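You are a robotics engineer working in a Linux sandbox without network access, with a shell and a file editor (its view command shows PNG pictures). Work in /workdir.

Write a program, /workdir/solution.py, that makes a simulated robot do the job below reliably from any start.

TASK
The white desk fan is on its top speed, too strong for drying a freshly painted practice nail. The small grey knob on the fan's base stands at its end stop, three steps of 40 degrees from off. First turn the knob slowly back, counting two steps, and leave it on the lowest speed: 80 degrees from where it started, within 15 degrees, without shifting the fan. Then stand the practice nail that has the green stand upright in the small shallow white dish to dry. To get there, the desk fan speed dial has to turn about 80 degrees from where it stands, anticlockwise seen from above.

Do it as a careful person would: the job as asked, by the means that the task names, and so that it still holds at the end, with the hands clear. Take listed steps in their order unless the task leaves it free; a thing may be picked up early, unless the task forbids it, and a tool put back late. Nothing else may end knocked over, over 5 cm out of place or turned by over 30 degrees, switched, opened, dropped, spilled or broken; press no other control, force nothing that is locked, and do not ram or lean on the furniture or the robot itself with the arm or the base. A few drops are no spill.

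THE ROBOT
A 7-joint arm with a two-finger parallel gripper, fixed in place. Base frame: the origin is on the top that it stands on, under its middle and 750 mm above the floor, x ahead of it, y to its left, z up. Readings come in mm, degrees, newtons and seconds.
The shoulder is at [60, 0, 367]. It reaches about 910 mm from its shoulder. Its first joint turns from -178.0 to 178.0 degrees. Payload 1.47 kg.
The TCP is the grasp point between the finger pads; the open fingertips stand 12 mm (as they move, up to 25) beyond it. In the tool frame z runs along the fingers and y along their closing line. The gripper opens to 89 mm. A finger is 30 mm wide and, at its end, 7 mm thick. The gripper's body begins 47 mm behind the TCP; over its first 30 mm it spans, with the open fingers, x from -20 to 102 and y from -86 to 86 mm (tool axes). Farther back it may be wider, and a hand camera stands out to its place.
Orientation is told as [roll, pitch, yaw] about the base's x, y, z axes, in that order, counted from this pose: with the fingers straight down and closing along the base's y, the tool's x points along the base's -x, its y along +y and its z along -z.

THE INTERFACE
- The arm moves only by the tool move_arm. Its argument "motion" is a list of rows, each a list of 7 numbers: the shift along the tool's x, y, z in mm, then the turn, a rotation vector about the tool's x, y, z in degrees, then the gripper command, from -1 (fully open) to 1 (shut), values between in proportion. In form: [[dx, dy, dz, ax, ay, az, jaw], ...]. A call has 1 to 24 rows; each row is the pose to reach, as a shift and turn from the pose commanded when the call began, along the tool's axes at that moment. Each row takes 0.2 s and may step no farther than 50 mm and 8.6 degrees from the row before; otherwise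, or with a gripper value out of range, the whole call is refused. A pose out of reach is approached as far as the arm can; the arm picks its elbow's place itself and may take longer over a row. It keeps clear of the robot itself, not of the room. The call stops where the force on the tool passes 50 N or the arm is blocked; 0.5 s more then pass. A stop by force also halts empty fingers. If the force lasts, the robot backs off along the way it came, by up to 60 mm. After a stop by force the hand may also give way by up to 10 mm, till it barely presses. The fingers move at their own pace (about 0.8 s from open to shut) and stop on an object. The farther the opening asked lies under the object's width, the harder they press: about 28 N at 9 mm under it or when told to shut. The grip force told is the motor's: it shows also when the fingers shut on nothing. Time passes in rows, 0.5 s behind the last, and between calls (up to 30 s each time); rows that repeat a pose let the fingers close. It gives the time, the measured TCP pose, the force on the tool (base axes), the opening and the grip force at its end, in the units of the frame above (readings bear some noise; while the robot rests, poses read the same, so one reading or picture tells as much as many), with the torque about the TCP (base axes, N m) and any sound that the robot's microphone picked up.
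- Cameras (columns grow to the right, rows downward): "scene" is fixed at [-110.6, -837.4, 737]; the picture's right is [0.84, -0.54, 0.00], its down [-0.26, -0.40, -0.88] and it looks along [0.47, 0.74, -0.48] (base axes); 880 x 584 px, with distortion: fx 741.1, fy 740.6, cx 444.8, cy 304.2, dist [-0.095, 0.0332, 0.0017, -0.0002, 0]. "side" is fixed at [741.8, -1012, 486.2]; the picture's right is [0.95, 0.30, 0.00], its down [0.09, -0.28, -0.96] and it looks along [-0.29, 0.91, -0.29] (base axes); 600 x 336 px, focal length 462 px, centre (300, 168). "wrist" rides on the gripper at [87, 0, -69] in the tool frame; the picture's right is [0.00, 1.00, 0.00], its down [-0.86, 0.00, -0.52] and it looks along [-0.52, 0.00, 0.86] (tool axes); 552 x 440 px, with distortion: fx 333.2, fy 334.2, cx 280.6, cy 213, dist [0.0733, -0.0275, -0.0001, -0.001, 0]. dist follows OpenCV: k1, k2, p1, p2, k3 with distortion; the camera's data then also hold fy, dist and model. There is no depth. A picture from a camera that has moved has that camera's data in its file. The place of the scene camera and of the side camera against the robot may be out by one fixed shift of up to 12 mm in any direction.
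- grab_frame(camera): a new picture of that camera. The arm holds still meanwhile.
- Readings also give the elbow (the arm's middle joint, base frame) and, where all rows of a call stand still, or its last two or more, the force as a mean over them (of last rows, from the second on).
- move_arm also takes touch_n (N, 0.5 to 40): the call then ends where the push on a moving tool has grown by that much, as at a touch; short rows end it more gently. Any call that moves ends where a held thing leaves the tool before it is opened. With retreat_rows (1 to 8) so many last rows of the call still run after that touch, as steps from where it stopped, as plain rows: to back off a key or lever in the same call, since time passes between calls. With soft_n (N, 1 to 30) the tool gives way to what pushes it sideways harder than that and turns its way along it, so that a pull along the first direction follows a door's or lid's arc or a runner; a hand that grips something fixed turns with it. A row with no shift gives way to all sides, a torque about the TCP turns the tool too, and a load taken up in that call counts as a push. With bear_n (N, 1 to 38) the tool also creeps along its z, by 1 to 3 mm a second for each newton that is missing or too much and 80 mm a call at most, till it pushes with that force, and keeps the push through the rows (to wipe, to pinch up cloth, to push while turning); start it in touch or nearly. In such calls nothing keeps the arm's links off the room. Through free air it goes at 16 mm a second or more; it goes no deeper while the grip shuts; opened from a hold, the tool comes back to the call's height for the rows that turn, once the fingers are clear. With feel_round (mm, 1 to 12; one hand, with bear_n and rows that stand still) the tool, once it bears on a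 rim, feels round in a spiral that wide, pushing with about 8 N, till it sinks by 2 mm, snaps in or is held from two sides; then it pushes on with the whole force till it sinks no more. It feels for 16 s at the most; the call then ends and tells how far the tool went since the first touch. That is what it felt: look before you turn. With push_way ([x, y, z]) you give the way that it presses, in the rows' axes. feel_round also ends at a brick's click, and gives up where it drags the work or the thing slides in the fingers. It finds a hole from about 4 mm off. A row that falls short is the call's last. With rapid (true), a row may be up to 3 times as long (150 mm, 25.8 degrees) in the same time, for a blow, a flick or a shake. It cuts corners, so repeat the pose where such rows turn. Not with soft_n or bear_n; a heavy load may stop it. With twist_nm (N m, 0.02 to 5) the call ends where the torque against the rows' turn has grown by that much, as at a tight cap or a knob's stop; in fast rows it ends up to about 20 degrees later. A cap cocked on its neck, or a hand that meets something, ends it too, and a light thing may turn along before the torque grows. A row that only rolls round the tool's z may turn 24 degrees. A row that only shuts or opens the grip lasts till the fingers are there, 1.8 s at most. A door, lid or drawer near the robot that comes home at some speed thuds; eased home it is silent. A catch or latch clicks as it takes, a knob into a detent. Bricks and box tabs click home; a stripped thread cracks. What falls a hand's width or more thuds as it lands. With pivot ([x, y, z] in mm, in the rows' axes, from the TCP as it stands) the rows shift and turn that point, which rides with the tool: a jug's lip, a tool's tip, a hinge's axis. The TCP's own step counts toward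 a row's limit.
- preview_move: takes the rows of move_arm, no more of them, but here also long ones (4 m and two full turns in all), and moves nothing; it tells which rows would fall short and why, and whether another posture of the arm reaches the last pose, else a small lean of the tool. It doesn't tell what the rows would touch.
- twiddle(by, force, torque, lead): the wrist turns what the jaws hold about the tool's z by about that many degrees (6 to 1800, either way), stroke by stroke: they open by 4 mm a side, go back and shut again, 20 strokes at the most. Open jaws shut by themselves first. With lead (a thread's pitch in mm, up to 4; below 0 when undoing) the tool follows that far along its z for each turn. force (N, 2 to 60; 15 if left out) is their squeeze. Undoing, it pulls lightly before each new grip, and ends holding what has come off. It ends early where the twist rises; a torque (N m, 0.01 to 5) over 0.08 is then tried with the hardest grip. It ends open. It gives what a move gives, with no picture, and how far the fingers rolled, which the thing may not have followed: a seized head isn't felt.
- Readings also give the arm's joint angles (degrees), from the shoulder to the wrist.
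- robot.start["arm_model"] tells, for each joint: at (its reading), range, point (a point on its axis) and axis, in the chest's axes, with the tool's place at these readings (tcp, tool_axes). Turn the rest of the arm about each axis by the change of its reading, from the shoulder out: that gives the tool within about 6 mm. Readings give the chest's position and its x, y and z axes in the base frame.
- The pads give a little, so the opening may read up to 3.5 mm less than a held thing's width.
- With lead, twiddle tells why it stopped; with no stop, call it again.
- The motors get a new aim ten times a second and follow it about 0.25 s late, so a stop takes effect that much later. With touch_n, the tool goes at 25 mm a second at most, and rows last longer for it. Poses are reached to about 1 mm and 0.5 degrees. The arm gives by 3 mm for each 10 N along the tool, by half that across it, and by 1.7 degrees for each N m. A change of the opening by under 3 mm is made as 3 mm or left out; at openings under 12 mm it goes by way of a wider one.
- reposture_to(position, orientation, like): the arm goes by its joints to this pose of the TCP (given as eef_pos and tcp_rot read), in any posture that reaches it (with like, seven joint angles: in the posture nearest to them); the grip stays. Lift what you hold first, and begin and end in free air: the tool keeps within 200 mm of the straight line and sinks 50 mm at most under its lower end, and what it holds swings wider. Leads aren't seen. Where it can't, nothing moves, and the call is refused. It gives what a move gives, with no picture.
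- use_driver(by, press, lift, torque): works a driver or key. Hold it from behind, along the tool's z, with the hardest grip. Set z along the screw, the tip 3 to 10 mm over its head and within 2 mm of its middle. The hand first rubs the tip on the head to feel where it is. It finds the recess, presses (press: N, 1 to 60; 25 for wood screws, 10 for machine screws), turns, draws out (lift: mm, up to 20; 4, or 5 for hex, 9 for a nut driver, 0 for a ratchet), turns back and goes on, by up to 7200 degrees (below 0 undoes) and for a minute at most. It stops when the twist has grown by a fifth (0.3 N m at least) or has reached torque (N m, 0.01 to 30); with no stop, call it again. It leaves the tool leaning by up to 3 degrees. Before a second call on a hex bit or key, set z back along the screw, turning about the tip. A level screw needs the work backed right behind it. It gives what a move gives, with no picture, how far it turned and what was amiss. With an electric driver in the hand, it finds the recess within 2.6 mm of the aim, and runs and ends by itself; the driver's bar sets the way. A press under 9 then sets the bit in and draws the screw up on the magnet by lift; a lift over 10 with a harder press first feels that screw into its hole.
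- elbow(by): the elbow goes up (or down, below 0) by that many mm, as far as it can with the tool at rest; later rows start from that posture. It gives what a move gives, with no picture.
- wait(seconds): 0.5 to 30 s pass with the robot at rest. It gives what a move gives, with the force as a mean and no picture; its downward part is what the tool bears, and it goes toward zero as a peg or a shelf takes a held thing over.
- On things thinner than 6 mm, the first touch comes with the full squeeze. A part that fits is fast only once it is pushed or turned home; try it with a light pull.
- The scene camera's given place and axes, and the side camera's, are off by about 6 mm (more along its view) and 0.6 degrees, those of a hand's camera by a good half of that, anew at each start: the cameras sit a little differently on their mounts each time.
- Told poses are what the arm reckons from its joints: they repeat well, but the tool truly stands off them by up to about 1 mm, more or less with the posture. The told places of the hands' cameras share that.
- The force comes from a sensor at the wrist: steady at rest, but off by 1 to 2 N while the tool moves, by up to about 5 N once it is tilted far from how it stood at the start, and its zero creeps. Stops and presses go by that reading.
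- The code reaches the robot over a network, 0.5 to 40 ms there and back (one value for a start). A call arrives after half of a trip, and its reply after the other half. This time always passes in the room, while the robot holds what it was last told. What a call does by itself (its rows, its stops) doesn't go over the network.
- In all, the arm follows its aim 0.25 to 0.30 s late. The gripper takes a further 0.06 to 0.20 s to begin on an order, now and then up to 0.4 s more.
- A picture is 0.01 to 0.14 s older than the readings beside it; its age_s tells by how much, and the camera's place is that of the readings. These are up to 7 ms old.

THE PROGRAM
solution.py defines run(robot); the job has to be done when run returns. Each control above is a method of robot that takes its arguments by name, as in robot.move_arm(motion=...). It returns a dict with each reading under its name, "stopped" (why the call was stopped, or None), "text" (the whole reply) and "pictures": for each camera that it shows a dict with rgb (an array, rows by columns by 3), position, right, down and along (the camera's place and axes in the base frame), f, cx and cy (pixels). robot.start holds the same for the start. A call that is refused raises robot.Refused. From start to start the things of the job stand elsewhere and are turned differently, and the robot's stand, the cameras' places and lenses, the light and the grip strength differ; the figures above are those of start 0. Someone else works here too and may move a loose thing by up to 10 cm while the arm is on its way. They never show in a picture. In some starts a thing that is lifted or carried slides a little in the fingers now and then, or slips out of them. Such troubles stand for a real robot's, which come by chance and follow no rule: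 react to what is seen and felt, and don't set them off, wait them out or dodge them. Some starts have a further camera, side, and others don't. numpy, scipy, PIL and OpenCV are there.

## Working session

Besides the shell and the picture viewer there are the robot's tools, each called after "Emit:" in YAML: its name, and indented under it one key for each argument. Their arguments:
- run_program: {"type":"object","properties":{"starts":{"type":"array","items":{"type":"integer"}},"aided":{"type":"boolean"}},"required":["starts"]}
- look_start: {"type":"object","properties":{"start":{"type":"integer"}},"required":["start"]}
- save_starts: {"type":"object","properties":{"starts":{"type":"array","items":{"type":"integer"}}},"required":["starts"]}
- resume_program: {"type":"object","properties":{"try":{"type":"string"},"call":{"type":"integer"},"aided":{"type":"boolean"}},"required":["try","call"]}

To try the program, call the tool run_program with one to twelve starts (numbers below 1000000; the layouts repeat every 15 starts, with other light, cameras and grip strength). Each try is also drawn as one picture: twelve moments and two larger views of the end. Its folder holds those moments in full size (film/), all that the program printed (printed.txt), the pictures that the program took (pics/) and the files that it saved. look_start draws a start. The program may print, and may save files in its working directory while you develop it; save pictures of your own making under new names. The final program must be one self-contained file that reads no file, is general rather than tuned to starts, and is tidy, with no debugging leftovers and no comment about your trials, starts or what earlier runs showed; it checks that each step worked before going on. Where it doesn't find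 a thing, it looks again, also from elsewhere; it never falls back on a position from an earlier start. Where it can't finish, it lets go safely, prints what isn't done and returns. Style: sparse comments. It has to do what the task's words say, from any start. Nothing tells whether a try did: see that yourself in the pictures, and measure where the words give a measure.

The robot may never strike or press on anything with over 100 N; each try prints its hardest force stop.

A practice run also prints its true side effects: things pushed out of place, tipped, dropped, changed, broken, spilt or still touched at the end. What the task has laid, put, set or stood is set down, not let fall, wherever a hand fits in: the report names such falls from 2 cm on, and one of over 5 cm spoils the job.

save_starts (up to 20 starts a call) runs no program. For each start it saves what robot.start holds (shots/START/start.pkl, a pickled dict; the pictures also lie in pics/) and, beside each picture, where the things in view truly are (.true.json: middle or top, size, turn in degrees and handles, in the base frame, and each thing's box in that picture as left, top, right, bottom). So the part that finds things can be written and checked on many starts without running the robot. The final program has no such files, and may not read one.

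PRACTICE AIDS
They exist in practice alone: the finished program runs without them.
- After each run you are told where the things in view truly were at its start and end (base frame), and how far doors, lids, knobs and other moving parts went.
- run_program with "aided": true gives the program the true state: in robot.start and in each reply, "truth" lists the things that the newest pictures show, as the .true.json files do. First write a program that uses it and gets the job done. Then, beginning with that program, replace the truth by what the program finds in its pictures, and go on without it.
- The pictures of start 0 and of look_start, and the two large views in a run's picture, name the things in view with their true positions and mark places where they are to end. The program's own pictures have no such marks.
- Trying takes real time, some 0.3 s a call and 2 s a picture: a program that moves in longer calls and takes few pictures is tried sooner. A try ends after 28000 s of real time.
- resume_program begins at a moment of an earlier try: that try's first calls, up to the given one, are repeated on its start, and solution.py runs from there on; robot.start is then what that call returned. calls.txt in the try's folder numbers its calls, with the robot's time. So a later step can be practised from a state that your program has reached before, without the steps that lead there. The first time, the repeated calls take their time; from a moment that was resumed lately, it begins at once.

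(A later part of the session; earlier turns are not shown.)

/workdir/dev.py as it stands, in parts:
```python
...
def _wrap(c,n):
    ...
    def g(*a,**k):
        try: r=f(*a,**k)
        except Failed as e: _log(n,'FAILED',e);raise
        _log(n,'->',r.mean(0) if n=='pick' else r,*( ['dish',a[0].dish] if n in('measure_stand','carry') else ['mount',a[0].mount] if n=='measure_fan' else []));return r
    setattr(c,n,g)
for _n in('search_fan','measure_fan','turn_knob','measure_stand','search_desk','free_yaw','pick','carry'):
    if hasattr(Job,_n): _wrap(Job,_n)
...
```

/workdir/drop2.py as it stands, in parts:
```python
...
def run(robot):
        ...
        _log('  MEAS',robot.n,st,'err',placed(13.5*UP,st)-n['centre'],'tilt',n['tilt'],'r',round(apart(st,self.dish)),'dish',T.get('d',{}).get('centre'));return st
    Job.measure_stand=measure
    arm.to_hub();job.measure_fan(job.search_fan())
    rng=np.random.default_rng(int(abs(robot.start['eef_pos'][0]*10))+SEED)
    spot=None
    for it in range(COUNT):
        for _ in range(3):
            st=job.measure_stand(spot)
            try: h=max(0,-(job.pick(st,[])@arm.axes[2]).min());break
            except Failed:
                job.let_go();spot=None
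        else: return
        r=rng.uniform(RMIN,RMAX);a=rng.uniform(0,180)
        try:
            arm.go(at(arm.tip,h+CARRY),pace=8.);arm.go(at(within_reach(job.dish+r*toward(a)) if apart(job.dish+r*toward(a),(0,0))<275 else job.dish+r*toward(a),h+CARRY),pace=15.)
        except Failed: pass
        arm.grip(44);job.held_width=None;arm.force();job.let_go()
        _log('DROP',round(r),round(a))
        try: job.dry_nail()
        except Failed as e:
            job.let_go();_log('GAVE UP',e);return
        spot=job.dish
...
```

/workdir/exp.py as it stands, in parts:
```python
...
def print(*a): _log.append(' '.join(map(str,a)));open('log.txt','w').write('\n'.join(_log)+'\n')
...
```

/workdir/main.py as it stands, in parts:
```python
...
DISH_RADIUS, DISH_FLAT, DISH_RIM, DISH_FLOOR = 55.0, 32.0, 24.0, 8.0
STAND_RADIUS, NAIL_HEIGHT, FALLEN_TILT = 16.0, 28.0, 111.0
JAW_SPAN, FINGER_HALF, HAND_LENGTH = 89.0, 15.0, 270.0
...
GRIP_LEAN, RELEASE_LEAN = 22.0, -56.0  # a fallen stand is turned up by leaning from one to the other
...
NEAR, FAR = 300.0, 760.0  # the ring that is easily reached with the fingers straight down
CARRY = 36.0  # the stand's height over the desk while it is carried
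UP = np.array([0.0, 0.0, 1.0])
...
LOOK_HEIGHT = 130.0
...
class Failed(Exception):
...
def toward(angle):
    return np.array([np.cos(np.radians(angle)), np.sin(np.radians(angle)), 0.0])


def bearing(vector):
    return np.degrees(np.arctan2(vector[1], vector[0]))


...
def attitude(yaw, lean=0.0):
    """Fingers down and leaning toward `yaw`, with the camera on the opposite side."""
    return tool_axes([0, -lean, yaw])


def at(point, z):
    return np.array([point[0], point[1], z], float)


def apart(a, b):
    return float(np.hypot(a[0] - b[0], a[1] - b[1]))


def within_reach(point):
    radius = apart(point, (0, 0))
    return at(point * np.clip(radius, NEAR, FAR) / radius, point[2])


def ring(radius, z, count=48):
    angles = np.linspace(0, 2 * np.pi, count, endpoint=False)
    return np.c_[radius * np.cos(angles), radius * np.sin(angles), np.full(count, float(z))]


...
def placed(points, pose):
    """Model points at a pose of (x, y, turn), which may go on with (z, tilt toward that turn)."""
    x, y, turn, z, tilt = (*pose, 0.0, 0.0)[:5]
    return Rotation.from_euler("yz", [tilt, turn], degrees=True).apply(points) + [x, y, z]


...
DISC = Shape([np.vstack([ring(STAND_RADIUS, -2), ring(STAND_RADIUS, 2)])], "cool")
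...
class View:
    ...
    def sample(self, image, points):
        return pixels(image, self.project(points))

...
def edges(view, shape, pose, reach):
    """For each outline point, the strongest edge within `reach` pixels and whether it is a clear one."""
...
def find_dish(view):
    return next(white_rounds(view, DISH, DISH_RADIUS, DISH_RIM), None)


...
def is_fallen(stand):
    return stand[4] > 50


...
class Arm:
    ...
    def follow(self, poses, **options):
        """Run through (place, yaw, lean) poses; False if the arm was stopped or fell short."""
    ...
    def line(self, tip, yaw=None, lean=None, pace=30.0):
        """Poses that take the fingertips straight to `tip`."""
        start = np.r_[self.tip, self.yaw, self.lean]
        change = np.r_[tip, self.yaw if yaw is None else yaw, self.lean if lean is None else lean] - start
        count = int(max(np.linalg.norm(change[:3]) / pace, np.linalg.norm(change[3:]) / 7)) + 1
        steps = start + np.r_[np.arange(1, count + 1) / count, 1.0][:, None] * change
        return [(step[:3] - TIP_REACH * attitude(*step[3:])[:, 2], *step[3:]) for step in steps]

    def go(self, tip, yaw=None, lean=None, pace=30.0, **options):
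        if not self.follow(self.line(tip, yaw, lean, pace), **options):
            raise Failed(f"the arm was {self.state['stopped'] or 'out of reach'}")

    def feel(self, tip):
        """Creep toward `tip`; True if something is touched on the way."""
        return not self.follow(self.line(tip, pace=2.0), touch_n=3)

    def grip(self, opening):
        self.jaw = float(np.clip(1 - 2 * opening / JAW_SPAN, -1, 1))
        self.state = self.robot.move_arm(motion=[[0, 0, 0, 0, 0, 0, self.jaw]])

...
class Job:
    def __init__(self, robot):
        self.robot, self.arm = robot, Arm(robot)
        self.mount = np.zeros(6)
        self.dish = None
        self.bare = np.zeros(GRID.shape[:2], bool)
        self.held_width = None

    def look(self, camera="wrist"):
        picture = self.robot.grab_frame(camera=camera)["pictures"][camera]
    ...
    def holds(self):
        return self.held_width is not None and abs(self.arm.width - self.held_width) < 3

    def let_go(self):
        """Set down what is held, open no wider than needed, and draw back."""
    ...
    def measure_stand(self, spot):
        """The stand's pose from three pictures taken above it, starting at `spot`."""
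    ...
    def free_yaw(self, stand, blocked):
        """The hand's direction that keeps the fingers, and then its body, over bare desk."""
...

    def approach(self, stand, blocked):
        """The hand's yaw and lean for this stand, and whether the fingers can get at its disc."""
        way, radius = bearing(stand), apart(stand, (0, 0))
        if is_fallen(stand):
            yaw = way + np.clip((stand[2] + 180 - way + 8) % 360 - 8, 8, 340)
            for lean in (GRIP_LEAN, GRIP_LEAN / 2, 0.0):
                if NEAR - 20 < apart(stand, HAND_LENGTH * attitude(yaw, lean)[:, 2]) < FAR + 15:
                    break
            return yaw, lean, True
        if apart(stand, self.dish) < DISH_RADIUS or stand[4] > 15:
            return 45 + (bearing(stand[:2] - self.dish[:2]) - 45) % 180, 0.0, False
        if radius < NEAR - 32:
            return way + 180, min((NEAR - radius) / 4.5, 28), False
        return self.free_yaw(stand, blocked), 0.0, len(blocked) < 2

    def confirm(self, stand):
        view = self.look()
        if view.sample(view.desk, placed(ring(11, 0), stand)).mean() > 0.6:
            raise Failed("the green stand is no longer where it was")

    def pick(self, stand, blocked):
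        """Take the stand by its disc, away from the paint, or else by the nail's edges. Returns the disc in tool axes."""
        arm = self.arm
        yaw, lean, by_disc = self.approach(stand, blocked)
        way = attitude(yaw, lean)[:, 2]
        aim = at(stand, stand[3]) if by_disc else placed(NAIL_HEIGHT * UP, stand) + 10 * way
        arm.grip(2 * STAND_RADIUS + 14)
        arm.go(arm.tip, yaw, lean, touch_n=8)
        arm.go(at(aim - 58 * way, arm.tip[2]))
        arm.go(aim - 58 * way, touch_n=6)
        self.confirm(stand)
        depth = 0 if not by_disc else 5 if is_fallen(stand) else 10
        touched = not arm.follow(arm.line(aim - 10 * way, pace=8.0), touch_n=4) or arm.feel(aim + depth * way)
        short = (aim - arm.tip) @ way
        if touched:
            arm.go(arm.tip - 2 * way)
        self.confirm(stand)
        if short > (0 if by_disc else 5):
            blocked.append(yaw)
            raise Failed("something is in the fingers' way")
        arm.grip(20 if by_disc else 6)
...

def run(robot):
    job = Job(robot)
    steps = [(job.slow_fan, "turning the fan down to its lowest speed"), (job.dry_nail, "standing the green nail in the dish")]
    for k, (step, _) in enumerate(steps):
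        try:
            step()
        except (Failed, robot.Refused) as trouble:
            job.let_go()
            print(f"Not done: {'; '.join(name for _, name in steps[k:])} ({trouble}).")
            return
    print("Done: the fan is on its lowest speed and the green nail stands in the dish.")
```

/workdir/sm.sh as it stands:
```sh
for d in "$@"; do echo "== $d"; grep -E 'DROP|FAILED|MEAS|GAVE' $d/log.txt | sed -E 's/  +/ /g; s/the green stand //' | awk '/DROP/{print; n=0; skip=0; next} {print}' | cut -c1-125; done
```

```bash
cd /workdir && bash sm.sh runs/011_start{1,7} | cut -c1-100; bash sm.sh runs/011_start{2,8} | cut -c1-100 | head -22;  grep -A60 -E 'DROP' runs/011_start2/log.txt | tail -62 | cut -c1-130 | grep -v ' pic '
```

```text
== runs/011_start1
 MEAS 22 [357.8 199.1 143.8 3. 2.2] err [ 0.4 -1.6 0.4] tilt 0 r 121 dish [315.0, 88.0, 12.0]
pick FAILED is no longer where it was
 MEAS 42 [271.7 205.7 169.5 3.4 1.3] err [ 0.4 -2.2 0.9] tilt 0 r 128 dish [315.0, 88.0, 12.0]
DROP 59 99
 MEAS 71 [320.8 202.2 107.7 16.1 111.2] err [ 0. -1.8 0.2] tilt 111 r 116 dish [315.0, 88.0, 12.0]
 MEAS 101 [313.2 88.2 116.1 13.1 6.6] err [-0.5 -1.4 2.5] tilt 0 r 3 dish [315.0, 88.0, 12.0]
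 MEAS 108 [313.1 88.7 98.6 12.6 5.8] err [-0.1 -1. 2.1] tilt 0 r 3 dish [315.0, 88.0, 12.0]
DROP 67 147
 MEAS 136 [212.7 144.5 136.3 15. 112.3] err [-0.3 -1.9 -1.1] tilt 111 r 118 dish [315.0, 88.0, 12.0]
pick FAILED something is in the fingers' way
 MEAS 161 [212.6 144.6 136.5 14.8 112.4] err [-0.4 -1.8 -1.4] tilt 111 r 119 dish [315.0, 88.0, 12.0
pick FAILED something is in the fingers' way
 MEAS 186 [212.6 144.6 136.2 15.2 112.2] err [-0.4 -1.8 -0.9] tilt 111 r 118 dish [315.0, 88.0, 12.0
pick FAILED something is in the fingers' way
 MEAS 211 [212.5 144.5 136.3 15. 112.1] err [-0.5 -1.8 -1. ] tilt 111 r 118 dish [315.0, 88.0, 12.0]
pick FAILED something is in the fingers' way
 MEAS 236 [212.7 144.4 136.1 15.3 112.1] err [-0.3 -1.9 -0.8] tilt 111 r 118 dish [315.0, 88.0, 12.0
pick FAILED something is in the fingers' way
 MEAS 261 [212.7 144.4 136.3 15.3 112.1] err [-0.4 -1.9 -0.8] tilt 111 r 118 dish [315.0, 88.0, 12.0
 MEAS 291 [315.7 83.2 100. 12.1 6.5] err [ 0.4 -0.3 1.5] tilt 0 r 3 dish [315.0, 88.0, 12.0]
 MEAS 298 [315.5 83. 97.8 12.4 6.8] err [ 0.3 -0.5 1.8] tilt 0 r 3 dish [315.0, 88.0, 12.0]
DROP 51 27
 MEAS 326 [361.7 106.6 95.7 26.9 0.2] err [ 0.7 -1.3 0.4] tilt 0 r 50 dish [315.0, 88.0, 12.0]
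 MEAS 354 [315.9 84. 118.9 11.8 7.3] err [ 0.1 -0.5 1.2] tilt 0 r 2 dish [315.0, 88.0, 12.0]
 MEAS 361 [316. 83.9 120.4 11.7 7.3] err [ 0.1 -0.6 1.1] tilt 0 r 2 dish [315.0, 88.0, 12.0]
DROP 62 130
 MEAS 389 [234.2 155.1 131. 15.9 102.6] err [ 0.5 -1. -1. ] tilt 101 r 107 dish [315.0, 88.0, 12.0]
 MEAS 419 [314.3 85.1 104.9 12.1 6.6] err [-0.1 -0.4 1.6] tilt 0 r 1 dish [315.0, 88.0, 12.0]
 MEAS 426 [314.4 85.2 122.3 12. 6.1] err [-0.4 -0.6 1.4] tilt 0 r 1 dish [315.0, 88.0, 12.0]
DROP 61 133
 MEAS 454 [302.3 199.2 160.4 16.5 100.7] err [-0.2 -1.4 0. ] tilt 98 r 114 dish [315.0, 88.0, 12.0]
 MEAS 484 [314.1 82.6 4.1 12.9 2.7] err [ 1.7 -2.4 2.4] tilt 0 r 4 dish [315.0, 88.0, 12.0]
== runs/011_start7
 MEAS 21 [369.9 103. 21.5 3.7 0.5] err [-0. -1.9 1.2] tilt 0 r 146 dish [301.0, -23.0, 12.0]
DROP 55 138
 MEAS 49 [ 290.3 -12. -124.6 23.7 109.4] err [-0.9 -2.4 0.2] tilt 111 r 16 dish [301.0, -23.0, 12.0]
 MEAS 79 [301.4 -25.5 84.7 11.8 6.7] err [0.5 0. 1.2] tilt 0 r 1 dish [301.0, -23.0, 12.0]
 MEAS 86 [301.2 -25.8 71.6 12.6 7.2] err [ 0.7 -0.2 2. ] tilt 0 r 1 dish [301.0, -23.0, 12.0]
DROP 54 8
 MEAS 113 [399.8 -16.6 2.1 15.9 111.8] err [ 0.3 -2.2 -0.1] tilt 111 r 99 dish [301.0, -23.0, 12.0]
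 MEAS 142 [301.1 -24. 69.8 12.3 5.9] err [ 0.6 -0.7 1.8] tilt 0 r 1 dish [301.0, -23.0, 12.0]
 MEAS 149 [301. -24.2 83.4 12.5 6.9] err [ 0.1 -0.6 1.9] tilt 0 r 1 dish [301.0, -23.0, 12.0]
DROP 59 135
 MEAS 176 [295.9 -31.7 -87.9 24.4 115. ] err [-0.7 -1.9 -0.3] tilt 110 r 8 dish [301.0, -23.0, 12.0]
 MEAS 206 [300.9 -19.2 84.7 12.5 6. ] err [ 0.1 -0.7 1.9] tilt 0 r 6 dish [301.0, -23.0, 12.0]
 MEAS 213 [301. -18.5 97.8 11.2 7. ] err [-0.3 0.1 0.6] tilt 0 r 7 dish [301.0, -23.0, 12.0]
DROP 62 12
 MEAS 240 [482.7 55.7 -87.1 17.4 113.6] err [-0.7 -2.7 1. ] tilt 111 r 200 dish [301.0, -23.0, 12.0]
 MEAS 270 [302.5 -20.3 85. 12.5 6.1] err [-0.4 -0.8 1.9] tilt 0 r 5 dish [301.0, -23.0, 12.0]
 MEAS 277 [302.4 -20.1 84.3 12.3 6.1] err [-0.4 -0.7 1.7] tilt 0 r 5 dish [301.0, -23.0, 12.0]
DROP 54 133
 MEAS 304 [ 293.8 -24.7 -116.8 24.5 111.7] err [-0.9 -2.9 0.5] tilt 111 r 6 dish [301.0, -23.0, 12.0
 MEAS 334 [297.5 -33.8 83.1 11.9 6.8] err [-0.3 -0.2 1.3] tilt 0 r 9 dish [301.0, -23.0, 12.0]
== runs/011_start2
 MEAS 22 [452.8 185.2 152.5 2.8 0.5] err [0.7 0.3 0.3] tilt 0 r 365 dish [706.0, -74.0, 12.0]
DROP 57 168
 MEAS 50 [622.6 -51.9 163.2 15.7 112.9] err [ 0.7 0.7 -0.6] tilt 111 r 87 dish [706.0, -74.0, 12.0]
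carry FAILED the nail did not get to the dish's floor
 MEAS 78 [706.6 -86.9 84.7 11.9 8.5] err [0.8 2.1 1.2] tilt 0 r 13 dish [706.0, -74.0, 12.0]
 MEAS 85 [706.5 -86.6 53.2 12.1 6.2] err [1.4 1.5 1.5] tilt 0 r 13 dish [706.0, -74.0, 12.0]
DROP 66 54
search_desk FAILED was not found
measure_stand FAILED was not found
GAVE UP was not found
== runs/011_start8
 MEAS 21 [376.5 160.7 80.1 2.5 3.4] err [ 0.6 -0.5 0. ] tilt 0 r 185 dish [554.0, 114.0, 12.0]
DROP 59 87
 MEAS 50 [557. 221.5 88.4 16.4 111.3] err [ 0.4 -0.9 0.5] tilt 111 r 109 dish [554.0, 114.0, 12.0]
pick FAILED the arm was stopped in row 9: the force on the tool changed by as much as was asked; the
 MEAS 61 [557. 222. 88.4 15.5 111.6] err [ 0.3 -0.4 -0.5] tilt 111 r 110 dish [554.0, 114.0, 12.0]
pick FAILED the arm was stopped in row 5: the force on the tool changed by as much as was asked; the
 MEAS 74 [557. 221.6 88.4 16.4 111.2] err [ 0.4 -0.8 0.5] tilt 111 r 109 dish [554.0, 114.0, 12.0]
pick FAILED the arm was stopped in row 16: the force on the tool changed by as much as was asked; th
 MEAS 90 [557.2 221.7 88.2 16.1 111.2] err [ 0.6 -0.7 0.2] tilt 111 r 109 dish [554.0, 114.0, 12.0]
pick FAILED the arm was stopped in row 17: the force on the tool changed by as much as was asked; th
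  #55 move 4 86.0 [594.3, -38.9, 92.7] [  0 -22 -25] F [0.2, 0.3, -0.3] w 46.1 [   3   30  -11  127  -43    3 -117]  
  #57 move 8 88.7 [610.7, -46.9, 48.2] [  0 -22 -25] F [0.1, 0.3, -0.4] w 46.1 [   5   40  -14  121  -44   -2 -115]  
  #58 move 9 91.0 [615.6, -48.7, 34.2] [  0 -22 -25] F [0.0, 0.3, -0.3] w 46.1 [   5   43  -14  119  -44   -3 -115]  
  #60 move 1 92.2 [615.6, -48.7, 34.2] [  0 -22 -25] F [0.1, 0.3, -0.4] w 32.1 [   5   43  -14  119  -44   -3 -115]  
pick -> [ 0. -0. -5.]
  #61 move 6 93.9 [623.8, -52.6, 72.5] [  0   0 -25] F [0.0, 0.2, -0.3] w 32.1 [ -25   43   21  104  -24   38 -145]  
  #62 move 12 97.3 [708.2, -61.1, 72.3] [  0   0 -96] F [-0.2, 0.1, -0.4] w 28.8 [-11  55   7  77  -8  48 -85]  
carry FAILED the nail did not get to the dish's floor
  #64 move 1 98.5 [708.2, -61.1, 72.3] [  0   0 -96] F [-0.2, 0.13, -0.38] w 41.2 [-11  55   7  77  -8  48 -85]  
  #65 move 8 100.7 [708.5, -60.8, 132.4] [  0   0 -96] F [-0.4, 0.0, -0.5] w 41.2 [-11  49   8  78  -8  54 -85]  
  #66 move 1 102.0 [708.5, -60.7, 132.1] [  0   0 -96] F [-0.39, 0.1, -0.48] w 88.8 [-11  49   8  78  -8  54 -85]  
  #67 move 2 102.9 [708.4, -60.9, 155.3] [  0   0 -96] F [-0.4, 0.2, -0.4] w 88.8 [-11  47   8  78  -7  56 -85]  
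  #68 move 12 105.8 [469.7, -39.6, 339.7] [  0   0 -96] F [-0.4, 0.3, -0.5] w 88.8 [-14 -12   8 127   2  64 -91]  
  #69 repo 0 110.2 [470.2, -40.2, 340.3] [ 0  0 90] F [-0.3, 0.2, -0.3] w 88.8 [ 40 -16 -42 127 -12  65  94]  
  #70 move 2 111.1 [470.1, -40.2, 340.2] [ 0  0 90] F [-0.29, 0.19, -0.28] w 88.8 [ 40 -16 -42 127 -12  65  94]  
search_desk -> [708.7 -86.4   8. ]
  #72 move 13 114.5 [708.3, -181.3, 154.7] [ 0  0 90] F [-0.3, 0.2, -0.3] w 88.8 [  5  57 -34  68  31  64  60]  
  #74 move 5 116.2 [638.1, -116.3, 154.6] [ 0  0 90] F [-0.3, 0.3, -0.2] w 88.8 [ 20  42 -38  97  31  52  59]  
  #76 move 5 117.9 [718.8, -71.1, 155.1] [ 0  0 90] F [-0.4, 0.1, -0.3] w 88.8 [ 16  54 -34  72  31  62  68]  
measure_stand -> [706.6 -86.9  84.7  11.9   8.5] dish [707.  -74.4   0. ]
  MEAS 78 [706.6 -86.9  84.7  11.9   8.5] err [0.8 2.1 1.2] tilt 0 r 13 dish [706.0, -74.0, 12.0]
  #79 move 5 120.7 [706.2, -169.3, 155.0] [ 0  0 90] F [-0.3, 0.3, -0.4] w 88.8 [  6  56 -34  70  31  63  60]  
  #81 move 5 122.3 [636.5, -104.3, 155.3] [ 0  0 90] F [-0.2, 0.3, -0.4] w 88.8 [ 21  41 -38  98  31  52  60]  
  #83 move 5 124.0 [716.6, -59.1, 155.1] [ 0  0 90] F [-0.2, 0.2, -0.3] w 88.8 [ 17  54 -34  74  31  62  69]  
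measure_stand -> [706.5 -86.6  53.2  12.1   6.2] dish [707.  -74.1   0. ]
  MEAS 85 [706.5 -86.6  53.2  12.1   6.2] err [1.4 1.5 1.5] tilt 0 r 13 dish [706.0, -74.0, 12.0]
  #86 move 1 126.3 [716.3, -59.2, 154.9] [ 0  0 90] F [-0.29, 0.24, -0.42] w 46.1 [ 17  54 -34  74  31  62  69]  
  #87 move 2 127.2 [716.8, -59.1, 154.9] [ 0  0 88] F [-0.3, 0.2, -0.2] w 46.1 [ 17  54 -34  74  31  62  71]  
  #88 move 2 128.2 [708.4, -84.5, 154.9] [ 0  0 88] F [-0.3, 0.1, -0.4] w 46.1 [ 16  53 -34  76  31  61  69]  
  #89 move 3 130.6 [707.8, -84.4, 112.7] [ 0  0 88] F [-0.2, 0.3, -0.3] w 46.1 [ 15  56 -33  76  32  57  68]  
--
DROP 66 54
  #102 move 13 149.0 [469.6, -40.6, 340.0] [ 0  0 85] F [-0.3, 0.1, -0.6] w 88.8 [ 47 -18 -48 127 -14  66 102]  
  #103 repo 0 149.8 [469.9, -39.9, 340.4] [ 0  0 90] F [-0.3, 0.1, -0.6] w 88.8 [ 45 -17 -46 127 -13  66  95]  
  #104 move 2 150.7 [470.0, -40.0, 340.4] [ 0  0 90] F [-0.28, 0.27, -0.54] w 88.8 [ 45 -17 -46 127 -13  66  95]  
  #106 move 7 152.8 [389.2, 99.7, 320.0] [ 0  0 90] F [-0.2, 0.0, -0.4] w 88.8 [ 48 -28 -28 141 -14  64 119]  
  #108 move 9 155.3 [590.2, -20.3, 319.3] [ 0  0 90] F [-0.3, 0.2, -0.5] w 88.8 [ 39  16 -46 103  13  66  79]  
  #110 move 10 157.9 [359.6, -120.1, 339.6] [ 0  0 75] F [-0.4, -0.3, -0.7] w 88.8 [ 26 -40 -39 141 -25  73 106]  
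  #112 move 12 161.0 [639.5, -84.3, 224.8] [0 0 9] F [-0.4, 0.1, -0.5] w 88.8 [ 25  35 -41  96  26  59 146]  
  #114 move 22 166.0 [752.2, -106.1, 225.1] [  0   0 150] F [-0.3, 0.2, -0.6] w 88.8 [ -4  57 -11  48  10  76  18]  
search_desk FAILED the green stand was not found
measure_stand FAILED the green stand was not found
  #116 move 1 166.9 [752.2, -106.2, 225.0] [  0   0 150] F [-0.39, 0.17, -0.56] w 88.8 [ -4  57 -11  48  10  76  18]  
GAVE UP the green stand was not found
```

```bash
cd /workdir && python3 - <<'E'
s=open('main.py').read()
def rep(a,b):
    global s
    assert s.count(a)==1,(s.count(a),a)
    s=s.replace(a,b)
rep('''        self.held_width = None

    def look''','''        self.gripping = False

    def look''')
rep('''        return self.held_width is not None and abs(self.arm.width - self.held_width) < 3
''','''        return self.gripping and self.arm.width > (1 - self.arm.jaw) * JAW_SPAN / 2 + 2
''')
rep('''        self.held_width = None
        if arm.tip[2] < 90:''','''        self.gripping = False
        if arm.tip[2] < 90:''')
i=s.index("    def approach(self, stand, blocked):");j=s.index("def run(robot):")
s=s[:i]+'''    def approach(self, stand, blocked):
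        """The hand's yaw and lean for this stand, and whether the fingers can get at its disc."""
        way, radius = bearing(stand), apart(stand, (0, 0))
        in_dish = apart(stand, self.dish) < DISH_RADIUS
        if is_fallen(stand):
            yaw = way + np.clip((stand[2] + 180 - way + 8) % 360 - 8, 8, 340)
            if yaw > way + 188 and not in_dish:
                # The camera is kept away from the tall things at the back; the stand is turned up later, in the dish.
                return yaw - 180, 0.0, True
            for lean in (GRIP_LEAN, GRIP_LEAN / 2, 0.0):
                if NEAR - 20 < apart(stand, HAND_LENGTH * attitude(yaw, lean)[:, 2]) < FAR + 15:
                    break
            return yaw, lean, True
        if in_dish or stand[4] > 15:
            return 45 + (bearing(stand[:2] - self.dish[:2]) - 45) % 180, 0.0, False
        if radius < NEAR - 32:
            return way + 180, min((NEAR - radius) / 4.5, 28), False
        return self.free_yaw(stand, blocked), 0.0, len(blocked) < 2

    def confirm(self, stand):
        view = self.look()
        if view.sample(view.desk, placed(ring(11, 0), stand)).mean() > 0.6:
            raise Failed("the green stand is no longer where it was")

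    def pick(self, stand, blocked):
        """Take the stand by its disc, away from the paint, or else by the nail's edges."""
        arm = self.arm
        yaw, lean, by_disc = self.approach(stand, blocked)
        way = attitude(yaw, lean)[:, 2]
        aim = at(stand, stand[3]) if by_disc else placed(NAIL_HEIGHT * UP, stand) + 10 * way
        depth = 0 if not by_disc else 5 if is_fallen(stand) else 10
        arm.grip(2 * STAND_RADIUS + 14)
        for tip in (arm.tip, at(aim - 58 * way, arm.tip[2]), aim - 58 * way):
            if not arm.follow(arm.line(tip, yaw, lean), touch_n=5):
                blocked.append(yaw)
                raise Failed("the hand cannot get over the stand")
        self.confirm(stand)
        touched = not arm.follow(arm.line(aim - 10 * way, pace=8.0), touch_n=4) or arm.feel(aim + depth * way)
        short = (aim - arm.tip) @ way
        if touched:
            arm.go(arm.tip - 2 * way)
        self.confirm(stand)
        if short < (0 if by_disc else 5):
            arm.grip(20 if by_disc else 6)
            self.gripping = (26 if by_disc else 12) < arm.width < 36
        if not self.gripping:
            blocked.append(yaw)
            raise Failed("the fingers did not get round the stand")

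    def carry(self, stand):
        """Bring the stand over the dish's floor, passing just above the other things."""
        arm, home, width = self.arm, (self.arm.tip, self.arm.yaw), self.arm.width
        disc = (placed(DISC.parts[0], stand) - arm.tip) @ arm.axes
        lean = last_lean = arm.lean
        yaw, tipping = bearing(self.dish) + 90, 0.0
        if is_fallen(stand) and toward(arm.yaw) @ toward(stand[2]) < 0:
            # Turned up most of the way, the stand tips onto its disc toward the hand.
            lean, last_lean = 0.0, max(arm.lean - (stand[4] - 33), RELEASE_LEAN)
            yaw, tipping = yaw + 180, 9.0
        offset = attitude(yaw, last_lean) @ disc.mean(0) + tipping * toward(yaw)
        height = CARRY + max(0.0, *(-(disc @ attitude(yaw, each)[2]).min() for each in (lean, last_lean)))

        arm.go(at(arm.tip, height), lean=lean, pace=8.0)
        if abs(arm.width - width) > 3:
            raise Failed("the stand slid in the fingers")
        for _ in range(4):
            goal = self.dish
            arm.go(at(goal - offset, height), yaw, pace=15.0)
            if not self.holds():
                raise Failed("the stand slipped out")
            view = self.look()
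            dish = find_dish(view)
            if dish is None and view.sample(view.desk, goal + ring(DISH_RADIUS - 7, DISH_RIM)).mean() > 0.05:
                break
            self.dish = goal if dish is None else dish
            if apart(self.dish, goal) < 4:
                return arm.go(arm.tip, lean=last_lean)
        arm.go(at(home[0], height), home[1], pace=15.0)
        raise Failed("the dish is no longer where it was")

    def dry_nail(self):
        spot, blocked = None, []
        for _ in range(10):
            stand = self.measure_stand(spot)
            if apart(stand, self.dish) < DISH_FLAT - STAND_RADIUS + 3 and stand[4] < 15:
                return
            if len(blocked) > 5:
                break
            try:
                self.pick(stand, blocked)
                blocked.clear()
                self.carry(stand)
            except Failed as trouble:
                print(f"Looking for the nail again: {trouble}")
            spot = self.arm.tip
            self.let_go()
            self.arm.go(within_reach(at(self.arm.tip, LOOK_HEIGHT)), lean=0)
        raise Failed("the nail could not be stood in the dish")


'''+s[j:]
open('main.py','w').write(s)
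d=open('dev.py').read()
d=d.replace("r.mean(0) if n=='pick' else r,","r,").replace("'free_yaw'","'approach'")
open('dev.py','w').write(d)
d=open('drop2.py').read()
d=d.replace("h=max(0,-(job.pick(st,[])@arm.axes[2]).min());break","job.pick(st,[]);h=max(0,arm.tip[2]-st[3]+2);break").replace("job.held_width=None","job.gripping=False")
open('drop2.py','w').write(d)
E
cat main.py dev.py > solution.py; python3 -c "import solution"; grep -n held_width main.py
```

```text
(no output)
```

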